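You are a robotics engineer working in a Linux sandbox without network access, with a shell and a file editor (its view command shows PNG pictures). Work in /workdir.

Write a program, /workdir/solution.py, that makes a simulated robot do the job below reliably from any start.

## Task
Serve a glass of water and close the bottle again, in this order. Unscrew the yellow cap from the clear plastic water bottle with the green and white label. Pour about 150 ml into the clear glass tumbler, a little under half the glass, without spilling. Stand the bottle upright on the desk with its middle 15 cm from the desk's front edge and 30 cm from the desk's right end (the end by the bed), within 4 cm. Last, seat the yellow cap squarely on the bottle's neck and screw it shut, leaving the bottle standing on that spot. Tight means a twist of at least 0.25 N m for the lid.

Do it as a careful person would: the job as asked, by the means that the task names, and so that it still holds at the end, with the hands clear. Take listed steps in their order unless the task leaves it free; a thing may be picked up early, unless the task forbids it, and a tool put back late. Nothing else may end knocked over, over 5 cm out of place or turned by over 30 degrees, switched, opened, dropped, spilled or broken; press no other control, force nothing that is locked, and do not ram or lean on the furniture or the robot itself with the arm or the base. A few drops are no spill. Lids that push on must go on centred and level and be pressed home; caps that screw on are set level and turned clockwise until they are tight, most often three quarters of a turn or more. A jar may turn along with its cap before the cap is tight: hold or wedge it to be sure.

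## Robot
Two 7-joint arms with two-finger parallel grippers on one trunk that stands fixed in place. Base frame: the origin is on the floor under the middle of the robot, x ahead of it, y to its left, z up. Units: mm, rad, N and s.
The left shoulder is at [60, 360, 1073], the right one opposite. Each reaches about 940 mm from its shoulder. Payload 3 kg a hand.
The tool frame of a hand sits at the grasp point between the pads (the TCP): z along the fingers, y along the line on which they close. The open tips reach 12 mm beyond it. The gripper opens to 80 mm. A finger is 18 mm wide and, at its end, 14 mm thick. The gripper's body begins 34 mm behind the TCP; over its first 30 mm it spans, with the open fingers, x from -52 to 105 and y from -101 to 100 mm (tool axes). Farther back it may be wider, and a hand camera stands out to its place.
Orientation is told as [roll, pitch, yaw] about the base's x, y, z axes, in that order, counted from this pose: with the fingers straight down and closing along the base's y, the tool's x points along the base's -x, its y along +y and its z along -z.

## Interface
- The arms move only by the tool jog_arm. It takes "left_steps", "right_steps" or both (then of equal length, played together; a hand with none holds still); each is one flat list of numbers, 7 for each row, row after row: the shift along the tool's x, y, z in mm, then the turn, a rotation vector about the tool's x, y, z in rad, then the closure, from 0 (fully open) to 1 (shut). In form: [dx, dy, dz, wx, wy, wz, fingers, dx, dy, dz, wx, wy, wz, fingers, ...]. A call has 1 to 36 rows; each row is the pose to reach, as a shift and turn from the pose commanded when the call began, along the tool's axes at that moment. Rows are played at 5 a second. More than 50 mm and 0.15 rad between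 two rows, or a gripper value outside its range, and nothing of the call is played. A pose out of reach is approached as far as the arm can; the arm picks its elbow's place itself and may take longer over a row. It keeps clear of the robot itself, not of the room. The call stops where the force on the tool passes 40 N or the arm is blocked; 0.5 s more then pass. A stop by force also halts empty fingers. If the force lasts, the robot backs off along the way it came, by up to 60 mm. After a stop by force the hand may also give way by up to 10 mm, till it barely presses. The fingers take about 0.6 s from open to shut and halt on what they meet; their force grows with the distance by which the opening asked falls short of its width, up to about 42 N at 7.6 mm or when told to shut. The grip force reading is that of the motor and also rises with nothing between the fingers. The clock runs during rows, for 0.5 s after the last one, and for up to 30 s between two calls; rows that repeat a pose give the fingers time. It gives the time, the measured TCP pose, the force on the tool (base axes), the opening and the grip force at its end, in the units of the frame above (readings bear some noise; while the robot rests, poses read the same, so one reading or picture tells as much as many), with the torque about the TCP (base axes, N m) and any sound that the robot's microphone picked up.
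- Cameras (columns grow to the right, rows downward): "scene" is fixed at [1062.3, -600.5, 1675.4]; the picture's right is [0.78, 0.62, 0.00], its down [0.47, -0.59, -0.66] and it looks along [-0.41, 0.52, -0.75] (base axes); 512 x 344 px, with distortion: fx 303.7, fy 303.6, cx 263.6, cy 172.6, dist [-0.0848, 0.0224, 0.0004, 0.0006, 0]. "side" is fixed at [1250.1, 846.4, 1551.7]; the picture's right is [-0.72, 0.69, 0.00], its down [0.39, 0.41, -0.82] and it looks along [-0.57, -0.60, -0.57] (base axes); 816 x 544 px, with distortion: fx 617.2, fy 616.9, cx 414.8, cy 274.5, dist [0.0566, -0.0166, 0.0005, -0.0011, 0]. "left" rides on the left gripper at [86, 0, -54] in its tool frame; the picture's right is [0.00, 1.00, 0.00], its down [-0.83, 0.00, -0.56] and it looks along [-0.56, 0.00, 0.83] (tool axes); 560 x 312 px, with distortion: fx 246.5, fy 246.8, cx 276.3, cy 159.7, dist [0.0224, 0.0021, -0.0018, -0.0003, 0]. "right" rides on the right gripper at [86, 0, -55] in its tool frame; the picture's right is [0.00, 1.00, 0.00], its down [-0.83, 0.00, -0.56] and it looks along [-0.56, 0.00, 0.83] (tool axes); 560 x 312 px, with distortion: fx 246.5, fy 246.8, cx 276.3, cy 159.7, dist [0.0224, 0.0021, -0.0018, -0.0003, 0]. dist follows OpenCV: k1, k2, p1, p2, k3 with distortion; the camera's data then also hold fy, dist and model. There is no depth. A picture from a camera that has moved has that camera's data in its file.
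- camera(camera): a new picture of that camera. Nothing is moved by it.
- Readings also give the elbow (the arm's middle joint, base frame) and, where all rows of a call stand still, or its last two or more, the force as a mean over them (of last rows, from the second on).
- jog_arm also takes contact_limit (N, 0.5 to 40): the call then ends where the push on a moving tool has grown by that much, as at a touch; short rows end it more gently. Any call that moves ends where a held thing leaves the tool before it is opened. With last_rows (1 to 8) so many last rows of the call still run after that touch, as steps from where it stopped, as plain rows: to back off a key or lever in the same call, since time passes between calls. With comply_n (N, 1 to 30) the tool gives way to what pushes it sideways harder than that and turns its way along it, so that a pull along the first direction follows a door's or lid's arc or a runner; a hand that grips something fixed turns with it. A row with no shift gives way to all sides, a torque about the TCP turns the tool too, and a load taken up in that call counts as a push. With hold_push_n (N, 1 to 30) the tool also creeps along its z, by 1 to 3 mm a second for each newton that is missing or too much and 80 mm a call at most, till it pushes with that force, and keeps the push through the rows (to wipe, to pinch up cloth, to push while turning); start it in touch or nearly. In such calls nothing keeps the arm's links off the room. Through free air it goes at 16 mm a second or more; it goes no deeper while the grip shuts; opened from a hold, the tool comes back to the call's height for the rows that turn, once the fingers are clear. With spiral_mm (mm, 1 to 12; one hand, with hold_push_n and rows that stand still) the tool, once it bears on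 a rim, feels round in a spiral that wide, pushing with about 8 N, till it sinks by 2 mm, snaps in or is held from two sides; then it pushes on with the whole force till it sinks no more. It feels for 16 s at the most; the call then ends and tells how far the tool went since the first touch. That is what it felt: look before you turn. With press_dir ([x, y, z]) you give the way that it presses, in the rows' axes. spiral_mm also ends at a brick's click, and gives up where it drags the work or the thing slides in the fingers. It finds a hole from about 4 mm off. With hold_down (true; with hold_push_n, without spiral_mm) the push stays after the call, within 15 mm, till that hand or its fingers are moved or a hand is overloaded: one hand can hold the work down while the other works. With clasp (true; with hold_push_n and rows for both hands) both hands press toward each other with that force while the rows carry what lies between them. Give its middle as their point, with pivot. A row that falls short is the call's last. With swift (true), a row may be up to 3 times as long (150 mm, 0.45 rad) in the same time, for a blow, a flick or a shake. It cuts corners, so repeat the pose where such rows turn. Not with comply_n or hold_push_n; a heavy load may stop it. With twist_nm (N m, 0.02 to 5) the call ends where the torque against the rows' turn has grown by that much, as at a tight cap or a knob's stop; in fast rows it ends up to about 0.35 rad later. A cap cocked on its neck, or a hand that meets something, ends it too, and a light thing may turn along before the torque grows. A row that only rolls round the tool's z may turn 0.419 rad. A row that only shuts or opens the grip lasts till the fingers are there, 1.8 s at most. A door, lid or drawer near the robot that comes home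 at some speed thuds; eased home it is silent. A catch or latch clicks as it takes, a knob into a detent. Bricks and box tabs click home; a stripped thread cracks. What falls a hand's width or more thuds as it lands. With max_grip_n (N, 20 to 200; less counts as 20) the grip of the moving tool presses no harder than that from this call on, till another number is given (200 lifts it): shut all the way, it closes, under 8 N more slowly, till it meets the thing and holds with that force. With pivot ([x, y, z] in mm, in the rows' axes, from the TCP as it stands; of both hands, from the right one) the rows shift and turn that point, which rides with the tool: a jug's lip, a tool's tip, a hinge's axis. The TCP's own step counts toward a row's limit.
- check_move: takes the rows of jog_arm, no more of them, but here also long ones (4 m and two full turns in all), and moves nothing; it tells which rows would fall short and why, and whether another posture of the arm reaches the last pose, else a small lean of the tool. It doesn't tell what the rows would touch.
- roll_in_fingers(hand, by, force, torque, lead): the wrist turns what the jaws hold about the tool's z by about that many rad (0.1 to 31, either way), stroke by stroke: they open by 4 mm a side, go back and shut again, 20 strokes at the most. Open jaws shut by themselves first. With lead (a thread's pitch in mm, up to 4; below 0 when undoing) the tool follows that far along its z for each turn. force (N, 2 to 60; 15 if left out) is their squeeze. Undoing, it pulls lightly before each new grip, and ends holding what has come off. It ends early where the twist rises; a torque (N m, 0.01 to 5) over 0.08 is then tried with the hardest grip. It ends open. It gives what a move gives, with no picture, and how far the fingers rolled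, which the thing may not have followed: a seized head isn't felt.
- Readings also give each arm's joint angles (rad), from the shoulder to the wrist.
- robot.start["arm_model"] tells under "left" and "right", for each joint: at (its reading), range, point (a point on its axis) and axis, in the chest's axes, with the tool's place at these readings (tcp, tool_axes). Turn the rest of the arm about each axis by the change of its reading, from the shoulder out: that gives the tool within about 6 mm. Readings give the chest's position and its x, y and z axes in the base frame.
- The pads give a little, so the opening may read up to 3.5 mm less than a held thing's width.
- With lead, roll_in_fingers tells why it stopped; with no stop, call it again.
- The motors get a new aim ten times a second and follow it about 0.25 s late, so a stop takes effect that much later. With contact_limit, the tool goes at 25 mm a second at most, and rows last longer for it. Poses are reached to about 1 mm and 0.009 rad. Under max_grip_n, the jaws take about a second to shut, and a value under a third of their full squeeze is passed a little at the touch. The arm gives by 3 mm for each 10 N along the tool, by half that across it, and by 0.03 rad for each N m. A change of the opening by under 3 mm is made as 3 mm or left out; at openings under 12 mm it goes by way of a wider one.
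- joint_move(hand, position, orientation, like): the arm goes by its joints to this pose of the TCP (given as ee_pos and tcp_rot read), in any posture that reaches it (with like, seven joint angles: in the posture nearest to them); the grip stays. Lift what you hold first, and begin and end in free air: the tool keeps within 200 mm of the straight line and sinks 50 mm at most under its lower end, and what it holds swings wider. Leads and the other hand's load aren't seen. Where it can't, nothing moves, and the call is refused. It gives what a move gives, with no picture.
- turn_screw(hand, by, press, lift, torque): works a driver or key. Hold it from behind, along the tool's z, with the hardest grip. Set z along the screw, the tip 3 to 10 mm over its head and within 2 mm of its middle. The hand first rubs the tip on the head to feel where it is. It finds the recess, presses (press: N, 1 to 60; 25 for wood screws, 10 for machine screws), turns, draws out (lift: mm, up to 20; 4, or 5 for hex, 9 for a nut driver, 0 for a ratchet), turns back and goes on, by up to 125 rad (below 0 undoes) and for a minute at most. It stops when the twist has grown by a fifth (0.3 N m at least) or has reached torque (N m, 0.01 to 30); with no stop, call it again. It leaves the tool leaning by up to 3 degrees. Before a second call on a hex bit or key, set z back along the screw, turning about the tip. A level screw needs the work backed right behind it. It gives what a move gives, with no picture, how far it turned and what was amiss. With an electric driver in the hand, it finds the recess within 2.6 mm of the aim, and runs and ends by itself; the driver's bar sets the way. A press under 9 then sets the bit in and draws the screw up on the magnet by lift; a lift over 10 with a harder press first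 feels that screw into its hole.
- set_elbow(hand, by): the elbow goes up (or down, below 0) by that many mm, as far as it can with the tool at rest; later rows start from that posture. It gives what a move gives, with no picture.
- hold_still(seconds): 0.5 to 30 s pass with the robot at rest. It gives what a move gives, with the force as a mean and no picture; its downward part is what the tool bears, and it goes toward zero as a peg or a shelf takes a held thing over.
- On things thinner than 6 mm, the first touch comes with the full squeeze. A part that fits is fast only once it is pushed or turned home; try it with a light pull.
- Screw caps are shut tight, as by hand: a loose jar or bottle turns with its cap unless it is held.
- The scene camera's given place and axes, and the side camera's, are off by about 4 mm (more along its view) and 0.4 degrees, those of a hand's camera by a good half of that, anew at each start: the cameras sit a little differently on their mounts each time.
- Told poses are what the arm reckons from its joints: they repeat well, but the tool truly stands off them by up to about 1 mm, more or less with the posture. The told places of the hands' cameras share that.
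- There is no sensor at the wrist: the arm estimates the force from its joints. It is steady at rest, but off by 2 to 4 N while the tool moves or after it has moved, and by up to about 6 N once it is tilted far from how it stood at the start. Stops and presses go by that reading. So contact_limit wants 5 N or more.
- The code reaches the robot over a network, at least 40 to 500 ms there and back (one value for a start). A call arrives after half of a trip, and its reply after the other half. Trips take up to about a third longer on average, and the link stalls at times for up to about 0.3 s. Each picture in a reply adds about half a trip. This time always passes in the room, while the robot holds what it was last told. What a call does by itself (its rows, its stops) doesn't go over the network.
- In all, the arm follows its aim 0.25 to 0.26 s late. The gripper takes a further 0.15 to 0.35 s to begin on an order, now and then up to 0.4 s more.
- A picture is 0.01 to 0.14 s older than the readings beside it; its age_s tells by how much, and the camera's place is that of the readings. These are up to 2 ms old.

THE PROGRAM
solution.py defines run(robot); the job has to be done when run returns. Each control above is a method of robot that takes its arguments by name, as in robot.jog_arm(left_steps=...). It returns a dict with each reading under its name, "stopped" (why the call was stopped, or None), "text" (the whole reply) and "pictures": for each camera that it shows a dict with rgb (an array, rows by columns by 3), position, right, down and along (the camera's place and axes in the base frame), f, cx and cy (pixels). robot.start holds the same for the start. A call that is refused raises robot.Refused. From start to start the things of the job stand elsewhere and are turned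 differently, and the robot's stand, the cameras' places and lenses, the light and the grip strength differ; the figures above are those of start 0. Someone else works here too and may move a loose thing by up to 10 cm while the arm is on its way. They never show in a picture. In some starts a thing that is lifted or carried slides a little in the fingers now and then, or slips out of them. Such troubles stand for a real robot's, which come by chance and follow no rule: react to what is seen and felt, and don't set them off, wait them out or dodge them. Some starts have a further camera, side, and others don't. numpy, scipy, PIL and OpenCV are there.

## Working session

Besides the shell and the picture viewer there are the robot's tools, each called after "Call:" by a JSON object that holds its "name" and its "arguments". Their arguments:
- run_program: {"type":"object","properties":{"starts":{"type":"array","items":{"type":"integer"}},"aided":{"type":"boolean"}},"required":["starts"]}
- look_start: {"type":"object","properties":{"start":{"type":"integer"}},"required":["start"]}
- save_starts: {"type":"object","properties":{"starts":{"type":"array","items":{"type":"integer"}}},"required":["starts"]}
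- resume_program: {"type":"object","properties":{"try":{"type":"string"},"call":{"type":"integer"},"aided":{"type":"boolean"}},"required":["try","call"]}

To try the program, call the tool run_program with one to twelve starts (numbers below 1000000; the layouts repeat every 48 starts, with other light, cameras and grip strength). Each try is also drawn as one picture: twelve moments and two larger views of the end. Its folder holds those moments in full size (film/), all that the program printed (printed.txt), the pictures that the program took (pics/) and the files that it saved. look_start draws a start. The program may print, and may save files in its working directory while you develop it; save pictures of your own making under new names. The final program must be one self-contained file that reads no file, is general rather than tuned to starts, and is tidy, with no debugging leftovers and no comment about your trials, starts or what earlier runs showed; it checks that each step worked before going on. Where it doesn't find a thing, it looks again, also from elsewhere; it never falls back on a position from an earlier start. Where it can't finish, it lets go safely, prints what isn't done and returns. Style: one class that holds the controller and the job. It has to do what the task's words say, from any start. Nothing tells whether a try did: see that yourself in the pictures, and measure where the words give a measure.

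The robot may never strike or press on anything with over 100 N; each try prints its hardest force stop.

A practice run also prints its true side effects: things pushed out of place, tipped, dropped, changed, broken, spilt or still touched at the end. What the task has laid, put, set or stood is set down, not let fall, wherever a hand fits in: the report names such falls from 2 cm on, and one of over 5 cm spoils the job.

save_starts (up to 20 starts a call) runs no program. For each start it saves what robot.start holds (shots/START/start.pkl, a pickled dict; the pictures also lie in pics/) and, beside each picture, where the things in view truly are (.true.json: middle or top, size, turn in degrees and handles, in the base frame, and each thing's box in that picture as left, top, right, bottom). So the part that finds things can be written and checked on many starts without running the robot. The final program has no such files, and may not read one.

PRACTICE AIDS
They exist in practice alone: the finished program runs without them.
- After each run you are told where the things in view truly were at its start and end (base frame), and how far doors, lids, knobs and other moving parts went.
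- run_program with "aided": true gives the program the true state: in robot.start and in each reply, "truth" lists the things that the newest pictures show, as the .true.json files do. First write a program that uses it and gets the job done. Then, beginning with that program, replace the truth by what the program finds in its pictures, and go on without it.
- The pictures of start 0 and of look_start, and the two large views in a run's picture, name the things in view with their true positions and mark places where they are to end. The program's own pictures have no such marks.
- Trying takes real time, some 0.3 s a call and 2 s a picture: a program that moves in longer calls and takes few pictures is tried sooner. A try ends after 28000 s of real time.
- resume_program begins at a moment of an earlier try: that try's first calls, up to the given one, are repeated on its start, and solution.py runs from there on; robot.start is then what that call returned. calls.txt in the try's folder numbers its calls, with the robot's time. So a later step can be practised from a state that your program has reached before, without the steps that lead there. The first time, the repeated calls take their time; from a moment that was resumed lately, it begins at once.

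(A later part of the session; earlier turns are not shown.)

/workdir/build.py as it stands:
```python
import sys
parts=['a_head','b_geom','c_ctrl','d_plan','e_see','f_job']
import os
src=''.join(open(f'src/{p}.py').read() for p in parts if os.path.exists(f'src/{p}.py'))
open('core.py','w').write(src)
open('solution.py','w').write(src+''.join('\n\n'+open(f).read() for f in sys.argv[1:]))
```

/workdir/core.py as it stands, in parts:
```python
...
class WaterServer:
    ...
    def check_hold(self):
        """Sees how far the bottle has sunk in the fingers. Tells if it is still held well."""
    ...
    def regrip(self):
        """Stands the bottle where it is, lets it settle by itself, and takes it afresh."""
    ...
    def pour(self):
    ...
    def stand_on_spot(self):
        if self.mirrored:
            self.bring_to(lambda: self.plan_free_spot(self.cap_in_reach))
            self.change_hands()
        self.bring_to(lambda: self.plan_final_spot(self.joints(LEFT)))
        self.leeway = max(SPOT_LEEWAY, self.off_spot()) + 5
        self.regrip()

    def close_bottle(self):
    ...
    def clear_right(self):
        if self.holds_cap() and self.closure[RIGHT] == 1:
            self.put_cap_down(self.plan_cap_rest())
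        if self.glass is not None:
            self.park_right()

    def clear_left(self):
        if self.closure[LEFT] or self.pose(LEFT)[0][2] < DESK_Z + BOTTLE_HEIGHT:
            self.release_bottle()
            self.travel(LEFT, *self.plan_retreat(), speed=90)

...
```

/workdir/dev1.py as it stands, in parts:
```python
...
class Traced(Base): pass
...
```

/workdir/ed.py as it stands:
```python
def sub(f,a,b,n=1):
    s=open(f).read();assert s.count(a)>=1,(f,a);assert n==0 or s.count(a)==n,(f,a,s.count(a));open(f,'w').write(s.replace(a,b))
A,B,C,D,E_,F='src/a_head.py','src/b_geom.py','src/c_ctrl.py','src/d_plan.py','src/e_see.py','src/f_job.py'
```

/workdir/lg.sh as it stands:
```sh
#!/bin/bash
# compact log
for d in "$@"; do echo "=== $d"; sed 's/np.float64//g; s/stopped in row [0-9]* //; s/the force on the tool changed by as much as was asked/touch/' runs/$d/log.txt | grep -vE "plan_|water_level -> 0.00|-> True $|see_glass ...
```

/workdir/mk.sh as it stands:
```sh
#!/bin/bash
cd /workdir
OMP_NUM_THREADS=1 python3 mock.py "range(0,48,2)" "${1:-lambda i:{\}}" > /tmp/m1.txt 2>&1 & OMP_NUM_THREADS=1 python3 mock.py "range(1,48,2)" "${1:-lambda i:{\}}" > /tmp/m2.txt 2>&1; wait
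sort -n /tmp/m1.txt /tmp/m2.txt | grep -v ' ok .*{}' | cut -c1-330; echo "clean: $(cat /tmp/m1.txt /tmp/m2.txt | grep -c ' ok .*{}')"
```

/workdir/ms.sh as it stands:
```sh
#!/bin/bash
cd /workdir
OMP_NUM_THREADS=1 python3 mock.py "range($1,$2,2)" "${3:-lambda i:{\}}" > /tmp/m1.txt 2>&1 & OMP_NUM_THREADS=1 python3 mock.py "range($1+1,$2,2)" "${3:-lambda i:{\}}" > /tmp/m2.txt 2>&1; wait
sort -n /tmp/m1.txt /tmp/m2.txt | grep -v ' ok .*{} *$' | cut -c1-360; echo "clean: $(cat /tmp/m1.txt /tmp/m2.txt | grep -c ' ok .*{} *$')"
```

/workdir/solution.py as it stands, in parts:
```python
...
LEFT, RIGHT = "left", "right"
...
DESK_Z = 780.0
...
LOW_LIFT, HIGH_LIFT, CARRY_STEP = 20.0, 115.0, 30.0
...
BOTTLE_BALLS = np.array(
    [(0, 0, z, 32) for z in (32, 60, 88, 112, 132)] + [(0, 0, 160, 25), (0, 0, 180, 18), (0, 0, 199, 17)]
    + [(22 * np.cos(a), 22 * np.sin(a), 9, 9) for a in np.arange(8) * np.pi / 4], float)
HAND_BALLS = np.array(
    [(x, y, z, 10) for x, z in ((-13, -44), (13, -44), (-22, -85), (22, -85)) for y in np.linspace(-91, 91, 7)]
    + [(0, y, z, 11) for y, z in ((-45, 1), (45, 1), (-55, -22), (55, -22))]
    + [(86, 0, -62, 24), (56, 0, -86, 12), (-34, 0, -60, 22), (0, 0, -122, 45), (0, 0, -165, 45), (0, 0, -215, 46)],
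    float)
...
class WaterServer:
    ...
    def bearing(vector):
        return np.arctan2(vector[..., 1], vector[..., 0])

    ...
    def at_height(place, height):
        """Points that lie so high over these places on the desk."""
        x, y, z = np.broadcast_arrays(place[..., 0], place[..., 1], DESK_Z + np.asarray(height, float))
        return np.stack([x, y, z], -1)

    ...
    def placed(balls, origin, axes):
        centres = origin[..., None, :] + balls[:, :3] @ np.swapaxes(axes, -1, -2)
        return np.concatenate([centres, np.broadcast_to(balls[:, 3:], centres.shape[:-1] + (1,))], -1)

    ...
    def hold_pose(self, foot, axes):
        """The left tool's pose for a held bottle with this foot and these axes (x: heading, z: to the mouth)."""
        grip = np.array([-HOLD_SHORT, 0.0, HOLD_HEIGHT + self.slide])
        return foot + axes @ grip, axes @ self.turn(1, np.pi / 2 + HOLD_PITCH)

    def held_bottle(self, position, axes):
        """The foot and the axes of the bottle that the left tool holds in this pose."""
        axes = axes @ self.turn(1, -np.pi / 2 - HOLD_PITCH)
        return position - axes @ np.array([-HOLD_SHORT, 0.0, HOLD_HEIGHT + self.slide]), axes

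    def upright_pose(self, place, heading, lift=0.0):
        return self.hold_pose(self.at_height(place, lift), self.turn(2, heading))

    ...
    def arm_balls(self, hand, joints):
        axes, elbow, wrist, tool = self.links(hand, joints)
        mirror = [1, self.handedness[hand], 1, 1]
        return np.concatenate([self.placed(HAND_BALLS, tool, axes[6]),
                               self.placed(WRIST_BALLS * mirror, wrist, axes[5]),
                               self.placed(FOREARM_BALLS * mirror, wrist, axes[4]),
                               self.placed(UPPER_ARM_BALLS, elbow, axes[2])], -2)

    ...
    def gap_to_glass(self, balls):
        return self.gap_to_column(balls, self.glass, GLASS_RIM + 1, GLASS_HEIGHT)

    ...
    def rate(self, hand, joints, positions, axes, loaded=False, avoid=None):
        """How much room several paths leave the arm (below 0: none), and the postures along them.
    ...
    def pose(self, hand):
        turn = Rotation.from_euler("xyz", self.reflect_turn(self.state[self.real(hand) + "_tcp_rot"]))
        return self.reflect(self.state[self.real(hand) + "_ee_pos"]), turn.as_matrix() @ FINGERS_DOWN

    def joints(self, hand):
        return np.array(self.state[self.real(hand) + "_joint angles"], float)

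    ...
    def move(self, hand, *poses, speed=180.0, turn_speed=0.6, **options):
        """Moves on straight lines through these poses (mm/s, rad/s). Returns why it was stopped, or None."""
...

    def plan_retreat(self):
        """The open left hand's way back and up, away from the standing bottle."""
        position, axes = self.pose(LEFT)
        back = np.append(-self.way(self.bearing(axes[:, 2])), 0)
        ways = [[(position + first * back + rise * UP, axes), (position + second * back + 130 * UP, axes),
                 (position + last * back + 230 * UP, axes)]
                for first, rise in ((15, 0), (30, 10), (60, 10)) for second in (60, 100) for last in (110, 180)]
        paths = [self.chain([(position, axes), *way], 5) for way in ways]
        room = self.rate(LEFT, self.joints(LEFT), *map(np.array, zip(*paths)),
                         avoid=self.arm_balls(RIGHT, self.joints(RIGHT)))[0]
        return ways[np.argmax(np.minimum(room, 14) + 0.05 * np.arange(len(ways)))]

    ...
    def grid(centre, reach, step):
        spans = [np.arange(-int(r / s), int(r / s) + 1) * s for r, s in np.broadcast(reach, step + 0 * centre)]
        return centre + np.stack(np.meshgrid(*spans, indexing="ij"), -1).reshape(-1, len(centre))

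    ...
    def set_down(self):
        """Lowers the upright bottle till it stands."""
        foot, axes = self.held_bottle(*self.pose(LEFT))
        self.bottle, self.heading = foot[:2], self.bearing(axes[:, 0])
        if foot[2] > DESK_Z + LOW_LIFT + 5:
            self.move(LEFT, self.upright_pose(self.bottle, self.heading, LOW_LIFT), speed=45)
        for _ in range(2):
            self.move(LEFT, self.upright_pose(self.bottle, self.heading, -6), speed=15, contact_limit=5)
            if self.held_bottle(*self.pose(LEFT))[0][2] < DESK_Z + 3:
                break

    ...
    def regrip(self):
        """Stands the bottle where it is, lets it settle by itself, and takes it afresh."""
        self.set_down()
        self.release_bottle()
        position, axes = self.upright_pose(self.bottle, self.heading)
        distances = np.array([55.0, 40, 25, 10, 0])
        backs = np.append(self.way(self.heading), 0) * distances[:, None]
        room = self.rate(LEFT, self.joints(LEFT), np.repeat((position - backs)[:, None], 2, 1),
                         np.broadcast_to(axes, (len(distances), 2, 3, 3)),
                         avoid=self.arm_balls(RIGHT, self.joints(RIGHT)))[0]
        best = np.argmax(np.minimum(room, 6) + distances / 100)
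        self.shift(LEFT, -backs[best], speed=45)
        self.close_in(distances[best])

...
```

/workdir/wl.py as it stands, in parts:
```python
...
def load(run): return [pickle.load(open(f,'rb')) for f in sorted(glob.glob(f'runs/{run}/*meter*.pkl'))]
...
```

```bash
cd /workdir && cat > _e8.py <<'EOF'
from ed import *
sub(D, '''    def plan_retreat(self):
''', '''    def plan_descent(self):
        """The place nearest to the held bottle where it can go down to the desk with the hand clear of the glass."""
        foot, axes = self.held_bottle(*self.pose(LEFT))
        lifts = (foot[2] - DESK_Z) * np.minimum(np.linspace(1.25, 0, 11), 1)
        feet = self.at_height(foot[:2], lifts)
        balls = (self.placed(BOTTLE_BALLS, feet, axes), self.placed(HAND_BALLS, *self.hold_pose(feet, axes)))
        if self.gap_to_glass(np.concatenate(balls, 1)).min() > 3:
            return foot[:2]
        places = self.grid(foot[:2], 100, 10.0)
        routes = foot[:2] + np.minimum(np.arange(1, 12) / 3, 1)[:, None] * (places[:, None] - foot[:2])
        poses = self.upright_pose(routes, np.full(routes.shape[:2], self.bearing(axes[:, 0])), lifts)
        room = self.rate(LEFT, self.joints(LEFT), *poses, loaded=True,
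                         avoid=self.arm_balls(RIGHT, self.joints(RIGHT)))[0]
        costs = np.linalg.norm(places - foot[:2], axis=1) / 8 + np.maximum(self.corner[0] + 40 - places[:, 0], 0)
        if self.cap is not None:
            costs += np.maximum(60 - np.linalg.norm(places - self.cap, axis=1), 0)
        return places[np.argmax(3 * np.minimum(room, 8) - costs)]

    def plan_retreat(self):
''')
sub(F, '''        self.bottle, self.heading = foot[:2], self.bearing(axes[:, 0])
        if foot[2] > DESK_Z + LOW_LIFT + 5:
''', '''        self.bottle, self.heading = self.plan_descent(), self.bearing(axes[:, 0])
        if np.linalg.norm(self.bottle - foot[:2]) > 1:
            self.move(LEFT, self.upright_pose(self.bottle, self.heading, foot[2] - DESK_Z), speed=45)
        if foot[2] > DESK_Z + LOW_LIFT + 5:
''')
sub(F, '''        room = self.rate(LEFT, self.joints(LEFT), np.repeat((position - backs)[:, None], 2, 1),
                         np.broadcast_to(axes, (len(distances), 2, 3, 3)),
                         avoid=self.arm_balls(RIGHT, self.joints(RIGHT)))[0]
''', '''        ways = position - np.linspace(0, 1, 5)[:, None] * backs[:, None]
        room = self.rate(LEFT, self.joints(LEFT), ways, np.broadcast_to(axes, ways.shape + (3,)),
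                         avoid=self.arm_balls(RIGHT, self.joints(RIGHT)))[0]
''')
EOF
python3 _e8.py && python3 build.py && awk 'length>120' solution.py | wc -l; ./mk.sh;  ./mk.sh "lambda i:dict(near=[125,0])" | grep -E "glass|FAIL|clean"; ./mk.sh "lambda i:dict(near=[125,100])" | grep -E "glass|FAIL|clean"; grep -nE "set_down|regrip|carry t" /tmp/mock/log1.txt | head
```

```text
0
19 ok t=224 calls=134 cpu=3 vol=146 off=2 {'arms': (8, 'jog<unscrew')} 
42 ok t=249 calls=150 cpu=3 vol=144 off=4 {'bedge': (-23, 'jog<walk')} 
clean: 46
clean: 46
clean: 46
28:carry t=36.7 [674.4  87.7] -0.89
33:set_down t=61.4
50:  carry t=112.7 [ 660.3 -222. ] -1.01
78:  regrip t=183.9
79:    set_down t=183.9
87:  carry t=197.6 [ 769.4 -177.3] -1.12
90:  regrip t=213.3
91:    set_down t=213.3
```

```bash
cd /workdir && for k in 3 5 11; do ./mk.sh "lambda i:dict(bottle=8+(i*$k)%90)" | grep -E "glass|FAIL|clean|lbottle" | cut -c1-220; done; ./mk.sh "lambda i:dict(slide=5+(i*13)%100)" | grep -E "glass|FAIL|clean"| cut -c1-220
```

```text
4 ok t=315 calls=190 cpu=4 vol=146 off=13 {'arms': (8, 'jog<unscrew'), 'lbottle': (-34, 'jog<clear_left'), 'capedge': (8, 'jog<unscrew')} bottle fell Trouble: the bottle does not stand before the left hand. 
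5 ok t=321 calls=193 cpu=5 vol=153 off=1 {'lbottle': (-53, 'jog<set_down')} bottle fell Trouble: the bottle does not stand before the left hand. 
7 FAIL t=150 calls=86 cpu=2 vol=0 off=454 {'lbottle': (-31, 'jog<regrip'), 'off': (-454, ''), 'vol': (-150, '')} bottle fell Trouble: the bottle does not stand before the left hand. Trouble: the bottle is not to be seen.
10 ok t=263 calls=162 cpu=4 vol=145 off=11 {'lbottle': (-39, 'jog<set_down')} bottle fell 
13 FAIL t=227 calls=119 cpu=5 vol=0 off=92 {'off': (-92, ''), 'vol': (-150, '')} bottle fell Trouble: the left hand missed the bottle. Trouble: the left hand missed the bottle. Trouble: the left hand missed the bottle. N
15 FAIL t=259 calls=130 cpu=4 vol=0 off=272 {'off': (-272, ''), 'vol': (-150, '')} bottle fell Trouble: the left hand missed the bottle. Trouble: the left hand missed the bottle. Trouble: the left hand missed the bottle.
22 ok t=263 calls=160 cpu=4 vol=146 off=8 {'lbottle': (-8, 'jog<grip')} bottle fell 
35 FAIL t=229 calls=118 cpu=5 vol=0 off=283 {'lbottle': (-38, 'jog<regrip'), 'off': (-283, ''), 'vol': (-150, '')} bottle fell Trouble: the bottle does not stand before the left hand. Trouble: the bottle is not to be see
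41 ok t=263 calls=165 cpu=3 vol=147 off=16 {'lbottle': (-43, 'jog<set_down')} bottle fell 
clean: 37
4 ok t=262 calls=163 cpu=3 vol=147 off=18 {'lbottle': (-44, 'jog<grip')} bottle fell 
5 ok t=260 calls=160 cpu=4 vol=148 off=1 {'lbottle': (-21, 'jog<set_down')} bottle fell 
6 ok t=268 calls=166 cpu=4 vol=147 off=3 {'lglass': (2, 'jog<set_down')} bottle fell 
7 ok t=287 calls=172 cpu=3 vol=146 off=5 {'lbottle': (-13, 'jog<grip')} bottle fell 
10 ok t=261 calls=160 cpu=4 vol=154 off=11 {'lbottle': (-13, 'jog<set_down')} bottle fell 
19 ok t=239 calls=146 cpu=3 vol=137 off=2 {'arms': (8, 'jog<unscrew'), 'lbottle': (-8, 'jog<grip')} bottle fell 
21 FAIL t=264 calls=128 cpu=3 vol=0 off=168 {'off': (-168, ''), 'vol': (-150, '')} bottle fell Trouble: the bottle does not stand before the left hand. Trouble: the bottle is not to be seen. Trouble: the bottle is not to
29 ok t=256 calls=157 cpu=3 vol=146 off=2 {'lbottle': (-11, 'jog<grip')} bottle fell 
30 ok t=318 calls=188 cpu=5 vol=145 off=5 {'lbottle': (-7, 'jog<set_down')} bottle fell Trouble: the left hand missed the bottle. 
34 ok t=270 calls=166 cpu=4 vol=147 off=21 {'lbottle': (-9, 'jog<set_down')} bottle fell 
36 ok t=254 calls=157 cpu=4 vol=147 off=2 {'lglass': (-1, 'jog<close_in')} bottle fell 
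40 ok t=277 calls=166 cpu=3 vol=148 off=7 {'lbottle': (-11, 'jog<grip')} bottle fell 
42 ok t=268 calls=165 cpu=4 vol=145 off=3 {'lbottle': (-30, 'jog<set_down'), 'bedge': (-23, 'jog<walk')} bottle fell 
clean: 35
2 ok t=253 calls=157 cpu=4 vol=146 off=4 {'lbottle': (-13, 'jog<set_down')} bottle fell 
3 FAIL t=239 calls=126 cpu=5 vol=0 off=285 {'lbottle': (-64, 'jog<take_bottle'), 'off': (-285, ''), 'vol': (-150, '')} bottle fell Trouble: the bottle does not stand before the left hand. Trouble: the bottle is not to be
7 ok t=286 calls=171 cpu=4 vol=147 off=5 {'lbottle': (-13, 'jog<set_down')} bottle fell 
10 FAIL t=234 calls=118 cpu=5 vol=0 off=309 {'lbottle': (-30, 'jog<clear_left'), 'off': (-309, ''), 'vol': (-150, '')} bottle fell Trouble: the bottle does not stand before the left hand. Trouble: the bottle is not to be
12 ok t=273 calls=171 cpu=4 vol=152 off=5 {'lglass': (-2, 'jog<close_in')} bottle fell 
13 ok t=256 calls=156 cpu=4 vol=146 off=12 {'lbottle': (-8, 'jog<grip')} bottle fell 
20 ok t=266 calls=164 cpu=4 vol=146 off=11 {'lbottle': (-7, 'jog<grip')} bottle fell 
26 FAIL t=234 calls=120 cpu=5 vol=0 off=331 {'lbottle': (-27, 'jog<walk'), 'off': (-331, ''), 'vol': (-150, '')} bottle fell Trouble: the bottle does not stand before the left hand. Trouble: the bottle is not to be seen.
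29 ok t=256 calls=157 cpu=4 vol=146 off=2 {'lbottle': (-11, 'jog<grip')} bottle fell 
30 ok t=318 calls=188 cpu=6 vol=145 off=5 {'lbottle': (-7, 'jog<set_down')} bottle fell Trouble: the left hand missed the bottle. 
35 ok t=254 calls=158 cpu=4 vol=146 off=5 {'lbottle': (-10, 'jog<set_down')} bottle fell 
42 FAIL t=135 calls=82 cpu=2 vol=0 off=305 {'lbottle': (-42, 'jog<regrip'), 'bedge': (-22, 'jog<walk'), 'off': (-305, ''), 'vol': (-150, '')} bottle fell Trouble: the bottle does not stand before the left hand. Trouble: 
46 ok t=336 calls=198 cpu=4 vol=145 off=17 {'lbottle': (-14, 'jog<set_down')} bottle fell 
clean: 34
clean: 44
```

```bash
cd /workdir && ./ms.sh 100 180 "lambda i:dict(near=[125,(i%2)*100])" | cut -c1-260
```

```text
100 ok [ 670. -430.] [154. 663.] [ 40. 812.] t=291 calls=176 cpu=3 vol=146 off=22 {} slid 
101 ok [ 620. -430.] [212. 700.] [254. 303.] t=251 calls=156 cpu=3 vol=145 off=11 {} slid 
102 ok [ 620. -530.] [151. 928.] [ 98. 616.] t=270 calls=167 cpu=4 vol=145 off=13 {} slid 
103 ok [ 620. -530.] [ 74. 610.] [228. 733.] t=263 calls=156 cpu=3 vol=144 off=7 {} slid 
104 ok [ 670. -430.] [174. 627.] [ 59. 405.] t=263 calls=164 cpu=3 vol=145 off=25 {'lglass': (-1, 'jog<clear_left')} slid 
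105 ok [ 570. -480.] [238. 568.] [147. 420.] t=251 calls=153 cpu=4 vol=147 off=9 {} slid 
106 ok [ 620. -430.] [ 35. 581.] [137. 806.] t=278 calls=168 cpu=3 vol=146 off=4 {} slid 
107 ok [ 570. -480.] [128. 769.] [199. 484.] t=251 calls=153 cpu=3 vol=146 off=8 {} slid 
108 ok [ 670. -530.] [128. 962.] [131. 570.] t=264 calls=166 cpu=3 vol=144 off=31 {} slid 
109 ok [ 620. -480.] [206. 891.] [106. 557.] t=265 calls=163 cpu=3 vol=148 off=2 {} slid 
110 ok [ 570. -430.] [ 41. 868.] [ 53. 453.] t=268 calls=165 cpu=4 vol=147 off=5 {} slid 
111 ok [ 620. -530.] [ 62. 770.] [181. 672.] t=251 calls=154 cpu=3 vol=144 off=11 {} slid 
112 ok [ 570. -530.] [207. 915.] [ 34. 202.] t=356 calls=208 cpu=6 vol=145 off=4 {} slid 
113 ok [ 570. -530.] [ 58. 592.] [170. 462.] t=236 calls=143 cpu=3 vol=145 off=8 {'arms': (8, 'jog<unscrew')} slid 
114 ok [ 570. -430.] [ 56. 735.] [192. 564.] t=252 calls=158 cpu=3 vol=144 off=2 {} slid 
115 ok [ 620. -430.] [155. 789.] [219. 151.] t=344 calls=204 cpu=5 vol=144 off=5 {} slid 
116 ok [ 570. -530.] [214. 994.] [249. 495.] t=271 calls=170 cpu=4 vol=155 off=3 {} slid 
117 ok [ 570. -430.] [ 60. 819.] [113. 499.] t=259 calls=158 cpu=4 vol=144 off=1 {} slid 
118 ok [ 620. -430.] [227. 657.] [ 80. 511.] t=263 calls=163 cpu=4 vol=144 off=3 {} slid 
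119 ok [ 620. -430.] [183. 925.] [ 63. 665.] t=283 calls=169 cpu=3 vol=144 off=0 {} slid 
120 ok [ 570. -430.] [ 38. 644.] [180. 543.] t=249 calls=156 cpu=4 vol=155 off=5 {} slid 
121 ok [ 570. -480.] [ 90. 928.] [164. 554.] t=261 calls=159 cpu=4 vol=146 off=5 {} slid 
122 ok [ 570. -480.] [191. 557.] [239. 779.] t=277 calls=167 cpu=3 vol=145 off=2 {} slid 
123 ok [ 570. -480.] [ 78. 928.] [ 79. 654.] t=282 calls=169 cpu=4 vol=146 off=3 {} slid 
124 ok [ 670. -430.] [ 194. 1000.] [202. 596.] t=287 calls=175 cpu=3 vol=148 off=28 {} slid 
125 ok [ 620. -430.] [132. 713.] [ 71. 219.] t=281 calls=166 cpu=4 vol=146 off=4 {} slid 
126 ok [ 570. -530.] [228. 553.] [255. 234.] t=343 calls=203 cpu=6 vol=146 off=4 {} slid 
127 ok [ 620. -530.] [ 71. 668.] [239. 365.] t=242 calls=150 cpu=4 vol=145 off=11 {} slid 
128 ok [ 670. -480.] [127. 735.] [123. 204.] t=345 calls=207 cpu=5 vol=145 off=17 {} slid 
129 ok [ 620. -480.] [ 76. 965.] [235. 678.] t=281 calls=169 cpu=3 vol=153 off=2 {} slid 
130 ok [ 670. -480.] [ 28. 771.] [194. 150.] t=359 calls=214 cpu=5 vol=145 off=18 {} slid 
131 ok [ 620. -480.] [155. 784.] [ 64. 206.] t=350 calls=199 cpu=5 vol=145 off=3 {} slid 
132 ok [ 670. -530.] [198. 889.] [233. 718.] t=289 calls=174 cpu=3 vol=146 off=32 {'lmiss': (-7, 'jog<set_down')} slid 
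133 ok [ 620. -430.] [136. 699.] [163. 557.] t=248 calls=153 cpu=3 vol=146 off=6 {} slid 
134 ok [ 620. -430.] [187. 846.] [ 76. 384.] t=273 calls=170 cpu=4 vol=144 off=10 {} slid 
135 ok [ 620. -480.] [ 86. 966.] [257. 302.] t=262 calls=163 cpu=4 vol=145 off=1 {} slid 
136 ok [ 670. -530.] [ 41. 578.] [115. 718.] t=264 calls=155 cpu=3 vol=150 off=31 {'arms': (8, 'jog<unscrew')} slid 
137 ok [ 620. -430.] [ 85. 731.] [174. 468.] t=248 calls=152 cpu=4 vol=145 off=3 {} slid 
138 ok [ 620. -530.] [ 90. 924.] [203. 701.] t=281 calls=171 cpu=4 vol=153 off=11 {} slid 
139 ok [ 620. -480.] [150. 590.] [ 47. 796.] t=272 calls=162 cpu=4 vol=146 off=5 {'rmiss': (-8, 'jog<go_to_view')} slid 
140 ok [ 620. -430.] [159. 870.] [ 81. 562.] t=271 calls=169 cpu=4 vol=153 off=7 {} slid 
141 ok [ 620. -430.] [239. 521.] [ 72. 517.] t=251 calls=154 cpu=4 vol=146 off=2 {} slid 
142 ok [ 570. -530.] [ 49. 841.] [251. 674.] t=260 calls=162 cpu=3 vol=145 off=3 {} slid 
143 ok [ 670. -480.] [235. 770.] [180. 631.] t=260 calls=161 cpu=3 vol=144 off=21 {} slid 
144 ok [ 570. -430.] [ 39. 668.] [ 51. 351.] t=271 calls=164 cpu=4 vol=148 off=3 {} slid 
145 ok [ 620. -480.] [ 83. 951.] [ 78. 749.] t=282 calls=169 cpu=4 vol=147 off=3 {} slid 
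146 ok [ 570. -530.] [ 50. 878.] [ 49. 200.] t=360 calls=207 cpu=6 vol=144 off=4 {} slid 
147 ok [ 570. -430.] [193. 833.] [157. 677.] t=277 calls=164 cpu=3 vol=144 off=2 {} slid 
148 ok [ 570. -480.] [144. 886.] [184. 413.] t=266 calls=163 cpu=4 vol=145 off=8 {} slid 
149 ok [ 570. -530.] [ 82. 630.] [200. 461.] t=235 calls=143 cpu=3 vol=144 off=6 {'arms': (8, 'jog<unscrew')} slid 
150 ok [ 620. -530.] [225. 908.] [107. 617.] t=278 calls=173 cpu=4 vol=146 off=11 {} slid 
151 ok [ 670. -480.] [103. 871.] [189. 471.] t=253 calls=158 cpu=3 vol=153 off=15 {} slid 
152 ok [ 670. -430.] [221. 704.] [105. 596.] t=282 calls=171 cpu=3 vol=147 off=19 {} slid 
153 ok [ 670. -430.] [142. 575.] [227. 410.] t=239 calls=148 cpu=3 vol=146 off=24 {} slid 
154 ok [ 570. -480.] [167. 621.] [ 76. 767.] t=274 calls=164 cpu=4 vol=145 off=1 {} slid 
155 ok [ 570. -480.] [192. 560.] [ 69. 429.] t=254 calls=153 cpu=4 vol=147 off=16 {} slid 
156 ok [ 670. -530.] [ 27. 568.] [ 47. 324.] t=274 calls=160 cpu=4 vol=146 off=35 {'arms': (8, 'jog<unscrew'), 'bglass': (4, 'jog<set_down'), 'off': (-35, '')} slid 
157 ok [ 570. -530.] [210. 715.] [ 75. 375.] t=266 calls=162 cpu=4 vol=145 off=13 {} slid 
158 ok [ 620. -430.] [193. 815.] [167. 656.] t=277 calls=169 cpu=3 vol=147 off=5 {} slid 
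159 ok [ 670. -430.] [149. 699.] [ 97. 823.] t=291 calls=173 cpu=3 vol=147 off=25 {} slid 
160 ok [ 670. -480.] [ 60. 651.] [147. 435.] t=255 calls=159 cpu=3 vol=144 off=13 {} slid 
161 ok [ 670. -480.] [181. 638.] [ 90. 550.] t=256 calls=157 cpu=3 vol=144 off=20 {} slid 
162 ok [ 620. -530.] [ 76. 839.] [217. 153.] t=356 calls=213 cpu=5 vol=144 off=14 {} slid 
163 ok [ 570. -480.] [105. 561.] [147. 753.] t=261 calls=153 cpu=3 vol=145 off=2 {'arms': (8, 'jog<unscrew')} slid 
164 ok [ 670. -430.] [140. 536.] [ 54. 198.] t=338 calls=198 cpu=5 vol=147 off=25 {'rglass': (1, 'jog<grip')} slid 
165 ok [ 620. -480.] [150. 902.] [247. 734.] t=282 calls=168 cpu=3 vol=145 off=6 {} slid 
166 ok [ 620. -430.] [119. 594.] [108. 787.] t=279 calls=168 cpu=3 vol=147 off=2 {} slid 
167 ok [ 670. -530.] [165. 804.] [ 66. 692.] t=279 calls=165 cpu=3 vol=146 off=33 {'off': (-33, '')} slid 
168 ok [ 620. -530.] [ 34. 925.] [216. 559.] t=261 calls=164 cpu=4 vol=144 off=13 {} slid 
169 ok [ 570. -430.] [ 219. 1004.] [ 52. 394.] t=280 calls=171 cpu=4 vol=152 off=2 {} slid 
170 ok [ 670. -430.] [231. 945.] [252. 277.] t=355 calls=212 cpu=4 vol=147 off=24 {} slid 
171 ok [ 570. -480.] [110. 740.] [235. 558.] t=250 calls=153 cpu=3 vol=144 off=1 {} slid 
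172 ok [ 620. -530.] [224. 811.] [100. 473.] t=263 calls=164 cpu=4 vol=145 off=7 {} slid 
173 ok [ 570. -480.] [196. 631.] [235. 793.] t=275 calls=163 cpu=3 vol=144 off=5 {} slid 
174 ok [ 670. -480.] [233. 963.] [225. 615.] t=273 calls=170 cpu=3 vol=146 off=20 {} slid 
175 ok [ 670. -480.] [139. 557.] [ 40. 226.] t=339 calls=193 cpu=5 vol=148 off=20 {} slid 
176 ok [ 570. -430.] [ 58. 981.] [230. 709.] t=290 calls=175 cpu=3 vol=144 off=2 {} slid 
177 ok [ 670. -530.] [195. 969.] [ 65. 584.] t=273 calls=168 cpu=3 vol=145 off=30 {} slid 
178 ok [ 670. -430.] [223. 637.] [246. 428.] t=254 calls=157 cpu=3 vol=143 off=20 {} slid 
179 ok [ 670. -430.] [227. 996.] [ 60. 649.] t=289 calls=173 cpu=3 vol=145 off=20 {} slid 
clean: 0
```

```bash
cd /workdir && python3 build.py dev1.py
```

```text
(no output)
```

Call:
{"name": "run_program", "arguments": {"starts": [97], "aided": true}}

```text
start 97: the program ran to its end; ended at 271 s after 164 calls; force stops 0; side effects: none; picture: runs/027_start97/film.png
truly, at the start (base frame, mm): water bottle middle [833.0, 457.0, 886.0], turned -2.0 degrees; tumbler middle [650.0, -120.0, 826.0], turned -91.0 degrees; front desk strip top [755.0, 185.0, 780.0], turned -90.0 degrees; lid middle [833.0, 457.0, 990.0], turned -2.0 degrees
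truly, at the end (base frame, mm): water bottle middle [769.0, -175.0, 886.0], turned -49.0 degrees; tumbler middle [650.0, -120.0, 826.0], turned -91.0 degrees; front desk strip top [755.0, 185.0, 780.0], turned -90.0 degrees; lid middle [769.0, -175.0, 990.0], turned -6.0 degrees; pink rag middle [969.0, -367.0, 788.0], its own corners [[887.0, -301.0, 781.0], [935.0, -423.0, 781.0], [1046.0, -442.0, 785.0], [1047.0, -290.0, 781.0]], 46% lying open
truly, parts that move: lower blue folder cover turns from 0 (shut) to 178 (open) degrees: -0 at the start, -0 to -0 on the way, -0 at the end; upper blue folder cover turns from 0 (shut) to 178 (open) degrees: -0 at the start, -0 to -0 on the way, -0 at the end; socket one switch turns from -11 (shut) to 11 (open) degrees: -11 at the start, -11 to -11 on the way, -11 at the end; socket two switch turns from -11 (shut) to 11 (open) degrees: -11 at the start, -11 to -11 on the way, -11 at the end; socket three switch turns from -11 (shut) to 11 (open) degrees: -11 at the start, -11 to -11 on the way, -11 at the end; socket four switch turns from -11 (shut) to 11 (open) degrees: -11 at the start, -11 to -11 on the way, -11 at the end; number pad zero key slides from 0 (shut) to 3 (open) mm: -0 at the start, -0 to -0 on the way, -0 at the end; right key slides from 0 (shut) to 3 (open) mm: -0 at the start, -0 to -0 on the way, -0 at the end
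end 4 147 56.0
```

```bash
cd /workdir && ./lg.sh 027_start97 | grep -vE "water_level|see_gap" | cut -c1-160 | sed -n 14,60p
```

```text
#14 see_cap -> ([674.   86.5], 0.94) true [674.0, 89.0, 990.0] 0
#14 centre_over_cap -> [673.1  88.8] err [ 0.79 -2.36  0.  ]
unscrew t=69.7 [673.1  88.8]
>> t 98.7 fingers rolled: -6.632 | strokes: 3 | stopped: it has come off its thread and is still held L [672.0, 92.2, 912.7] 57.9 R [674.7, 88.6, 1001.4] 31.0
lay_cap_aside t=101.6 top
put_cap_down t=101.6 [ 749.2 -356. ]
#16 see_cap -> ([ 753.2 -355.6], 0.58) true [752.0, -356.0, 786.0] 0
carry t=110.6 [ 660.1 -226.8] -1.02
#18 sight_held_bottle -> ([ 6.4 -0.   2.1], 0.92) open 57.9 true [-0.3 -0.  -0.6] 1
#20 sight_held_bottle -> ([ 6.4 -2.5  2.6], 0.72) open 58.0 true [-0.5 -1.3 -0.4] 60
#40 meter -> None poured 147 level 56.0 152
#42 sight_held_bottle -> ([ 6.4 -0.2  2.1], 0.93) open 57.8 true [-0.6 -0.6 -0.7] 0
#42 pour -> None poured 147 level 56.0 152
carry t=172.7 [ 769.2 -176. ] -1.12
#43 sight_held_bottle -> ([6.4 0.7 2.2], 0.94) open 57.8 true [-1.3  0.1 -0.1] 0
regrip t=186.0
>> t 191.5 (left hand): touch L [767.9, -172.5, 912.2] 57.8 R [413.5, -122.7, 1157.7] 55.8
#44 sight_bottle -> True true [770.0, -176.0, 886.0] 0 own [ 768.7 -176.3]
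#45 sight_bottle -> True true [770.0, -176.0, 886.0] 0 own [ 769.1 -177. ]
#46 sight_held_bottle -> ([ 4.5 -0.5  1.2], 0.95) open 57.8 true [-0.7  0.1  0.1] 0
#47 see_cap -> ([ 750.3 -356.1], 0.98) true [752.0, -356.0, 786.0] 0
#48 see_ring -> ([ 768.5 -175.5], 0.68) true [769.0, -176.0, 887.0] 0 lid [770.0, -177.0, 1019.0]
#49 see_ring -> ([ 768.6 -175.7], 0.70) true [769.0, -176.0, 887.0] 0 lid [770.0, -175.0, 1012.0]
>> t 220.3 (right hand): touch L [767.9, -172.9, 912.4] 57.1 R [768.3, -175.6, 1000.0] 30.9
>> t 248.6 fingers rolled: 4.224 | strokes: 4 | stopped: the twist at the wrist rose to the torque asked for L [767.8, -172.6, 912.2] 56.5 R [769.3, -175.3, 998
#51 see_cap -> ([ 768.6 -174.9], 0.84) true [769.0, -176.0, 990.0] 0
#52 see_cap -> ([ 767.5 -175.3], 0.89) true [769.0, -175.0, 990.0] 0
```

```bash
cd /workdir && python3 - <<'EOF'
import pickle,numpy as np
st=pickle.load(open('shots/1/start.pkl','rb'))
am={h:{k:np.array(v).tolist() for k,v in m.items()} for h,m in st['arm_model'].items()}
open('dev_res.py','w').write(f'''
ARM={am!r}
Q0={list(map(float,st["left_joint angles"]))!r}
def run(robot):
    robot.start.setdefault('arm_model',ARM)
    s=Traced(robot)
    s.start_joints=np.array(Q0);s.corner=np.array([620.,-480]);s.glass=np.array([650.,-122]);s.cap=np.array([752.,-356])
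    f,A=s.held_bottle(*s.pose(LEFT));s.bottle=f[:2];s.heading=s.bearing(A[:,0]);s.holding=True;s.closure={{LEFT:1.,RIGHT:.3}}
    s.first_hold=np.array([6.4,0,2.]);s.steps_done=1
    print('foot',f,'hold',s.check_hold(),s.slide,'descent',s.plan_descent())
    s.regrip();s.pour();s.stand_on_spot();s.close_bottle();s.steps_done=4;s.clear_right();s.clear_left();print('end',s.poured)
''')
EOF
python3 build.py dev1.py dev_res.py
```

```text
(no output)
```

Call:
{"name": "resume_program", "arguments": {"try": "026_start97", "call": 72, "aided": true}}

```text
start 97: the program ran to its end; ended at 313 s after 120 calls; force stops 0; side effects: none; picture: runs/028_start97/film.png
truly, at the start (base frame, mm): water bottle middle [833.0, 457.0, 886.0], turned -2.0 degrees; tumbler middle [650.0, -120.0, 826.0], turned -91.0 degrees; front desk strip top [755.0, 185.0, 780.0], turned -90.0 degrees; lid middle [833.0, 457.0, 990.0], turned -2.0 degrees
truly, at the end (base frame, mm): water bottle middle [768.0, -177.0, 886.0], turned -49.0 degrees; tumbler middle [650.0, -120.0, 826.0], turned -91.0 degrees; front desk strip top [755.0, 185.0, 780.0], turned -90.0 degrees; lid middle [768.0, -177.0, 990.0], turned 21.0 degrees
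truly, parts that move: lower blue folder cover turns from 0 (shut) to 178 (open) degrees: -0 at the start, -0 to -0 on the way, -0 at the end; upper blue folder cover turns from 0 (shut) to 178 (open) degrees: -0 at the start, -0 to -0 on the way, -0 at the end; socket one switch turns from -11 (shut) to 11 (open) degrees: -11 at the start, -11 to -11 on the way, -11 at the end; socket two switch turns from -11 (shut) to 11 (open) degrees: -11 at the start, -11 to -11 on the way, -11 at the end; socket three switch turns from -11 (shut) to 11 (open) degrees: -11 at the start, -11 to -11 on the way, -11 at the end; socket four switch turns from -11 (shut) to 11 (open) degrees: -11 at the start, -11 to -11 on the way, -11 at the end; number pad zero key slides from 0 (shut) to 3 (open) mm: -0 at the start, -0 to -0 on the way, -0 at the end; right key slides from 0 (shut) to 3 (open) mm: -0 at the start, -0 to -0 on the way, -0 at the end
foot [ 660.31 -227.8   896.21] hold False 7.4833333333333485 descent [ 750.33 -237.8 ]
end 147.2724330353442
```

```bash
cd /workdir && python3 build.py && cp solution.py final_v3.py && awk 'length>120' solution.py | wc -l && grep -cE "pickle|truth|open\(" solution.py; tail -5 solution.py
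```

```text
0
0
            print(f"Not done: {', '.join(STEPS[self.steps_done:])}.")


def run(robot):
    WaterServer(robot).serve()
```

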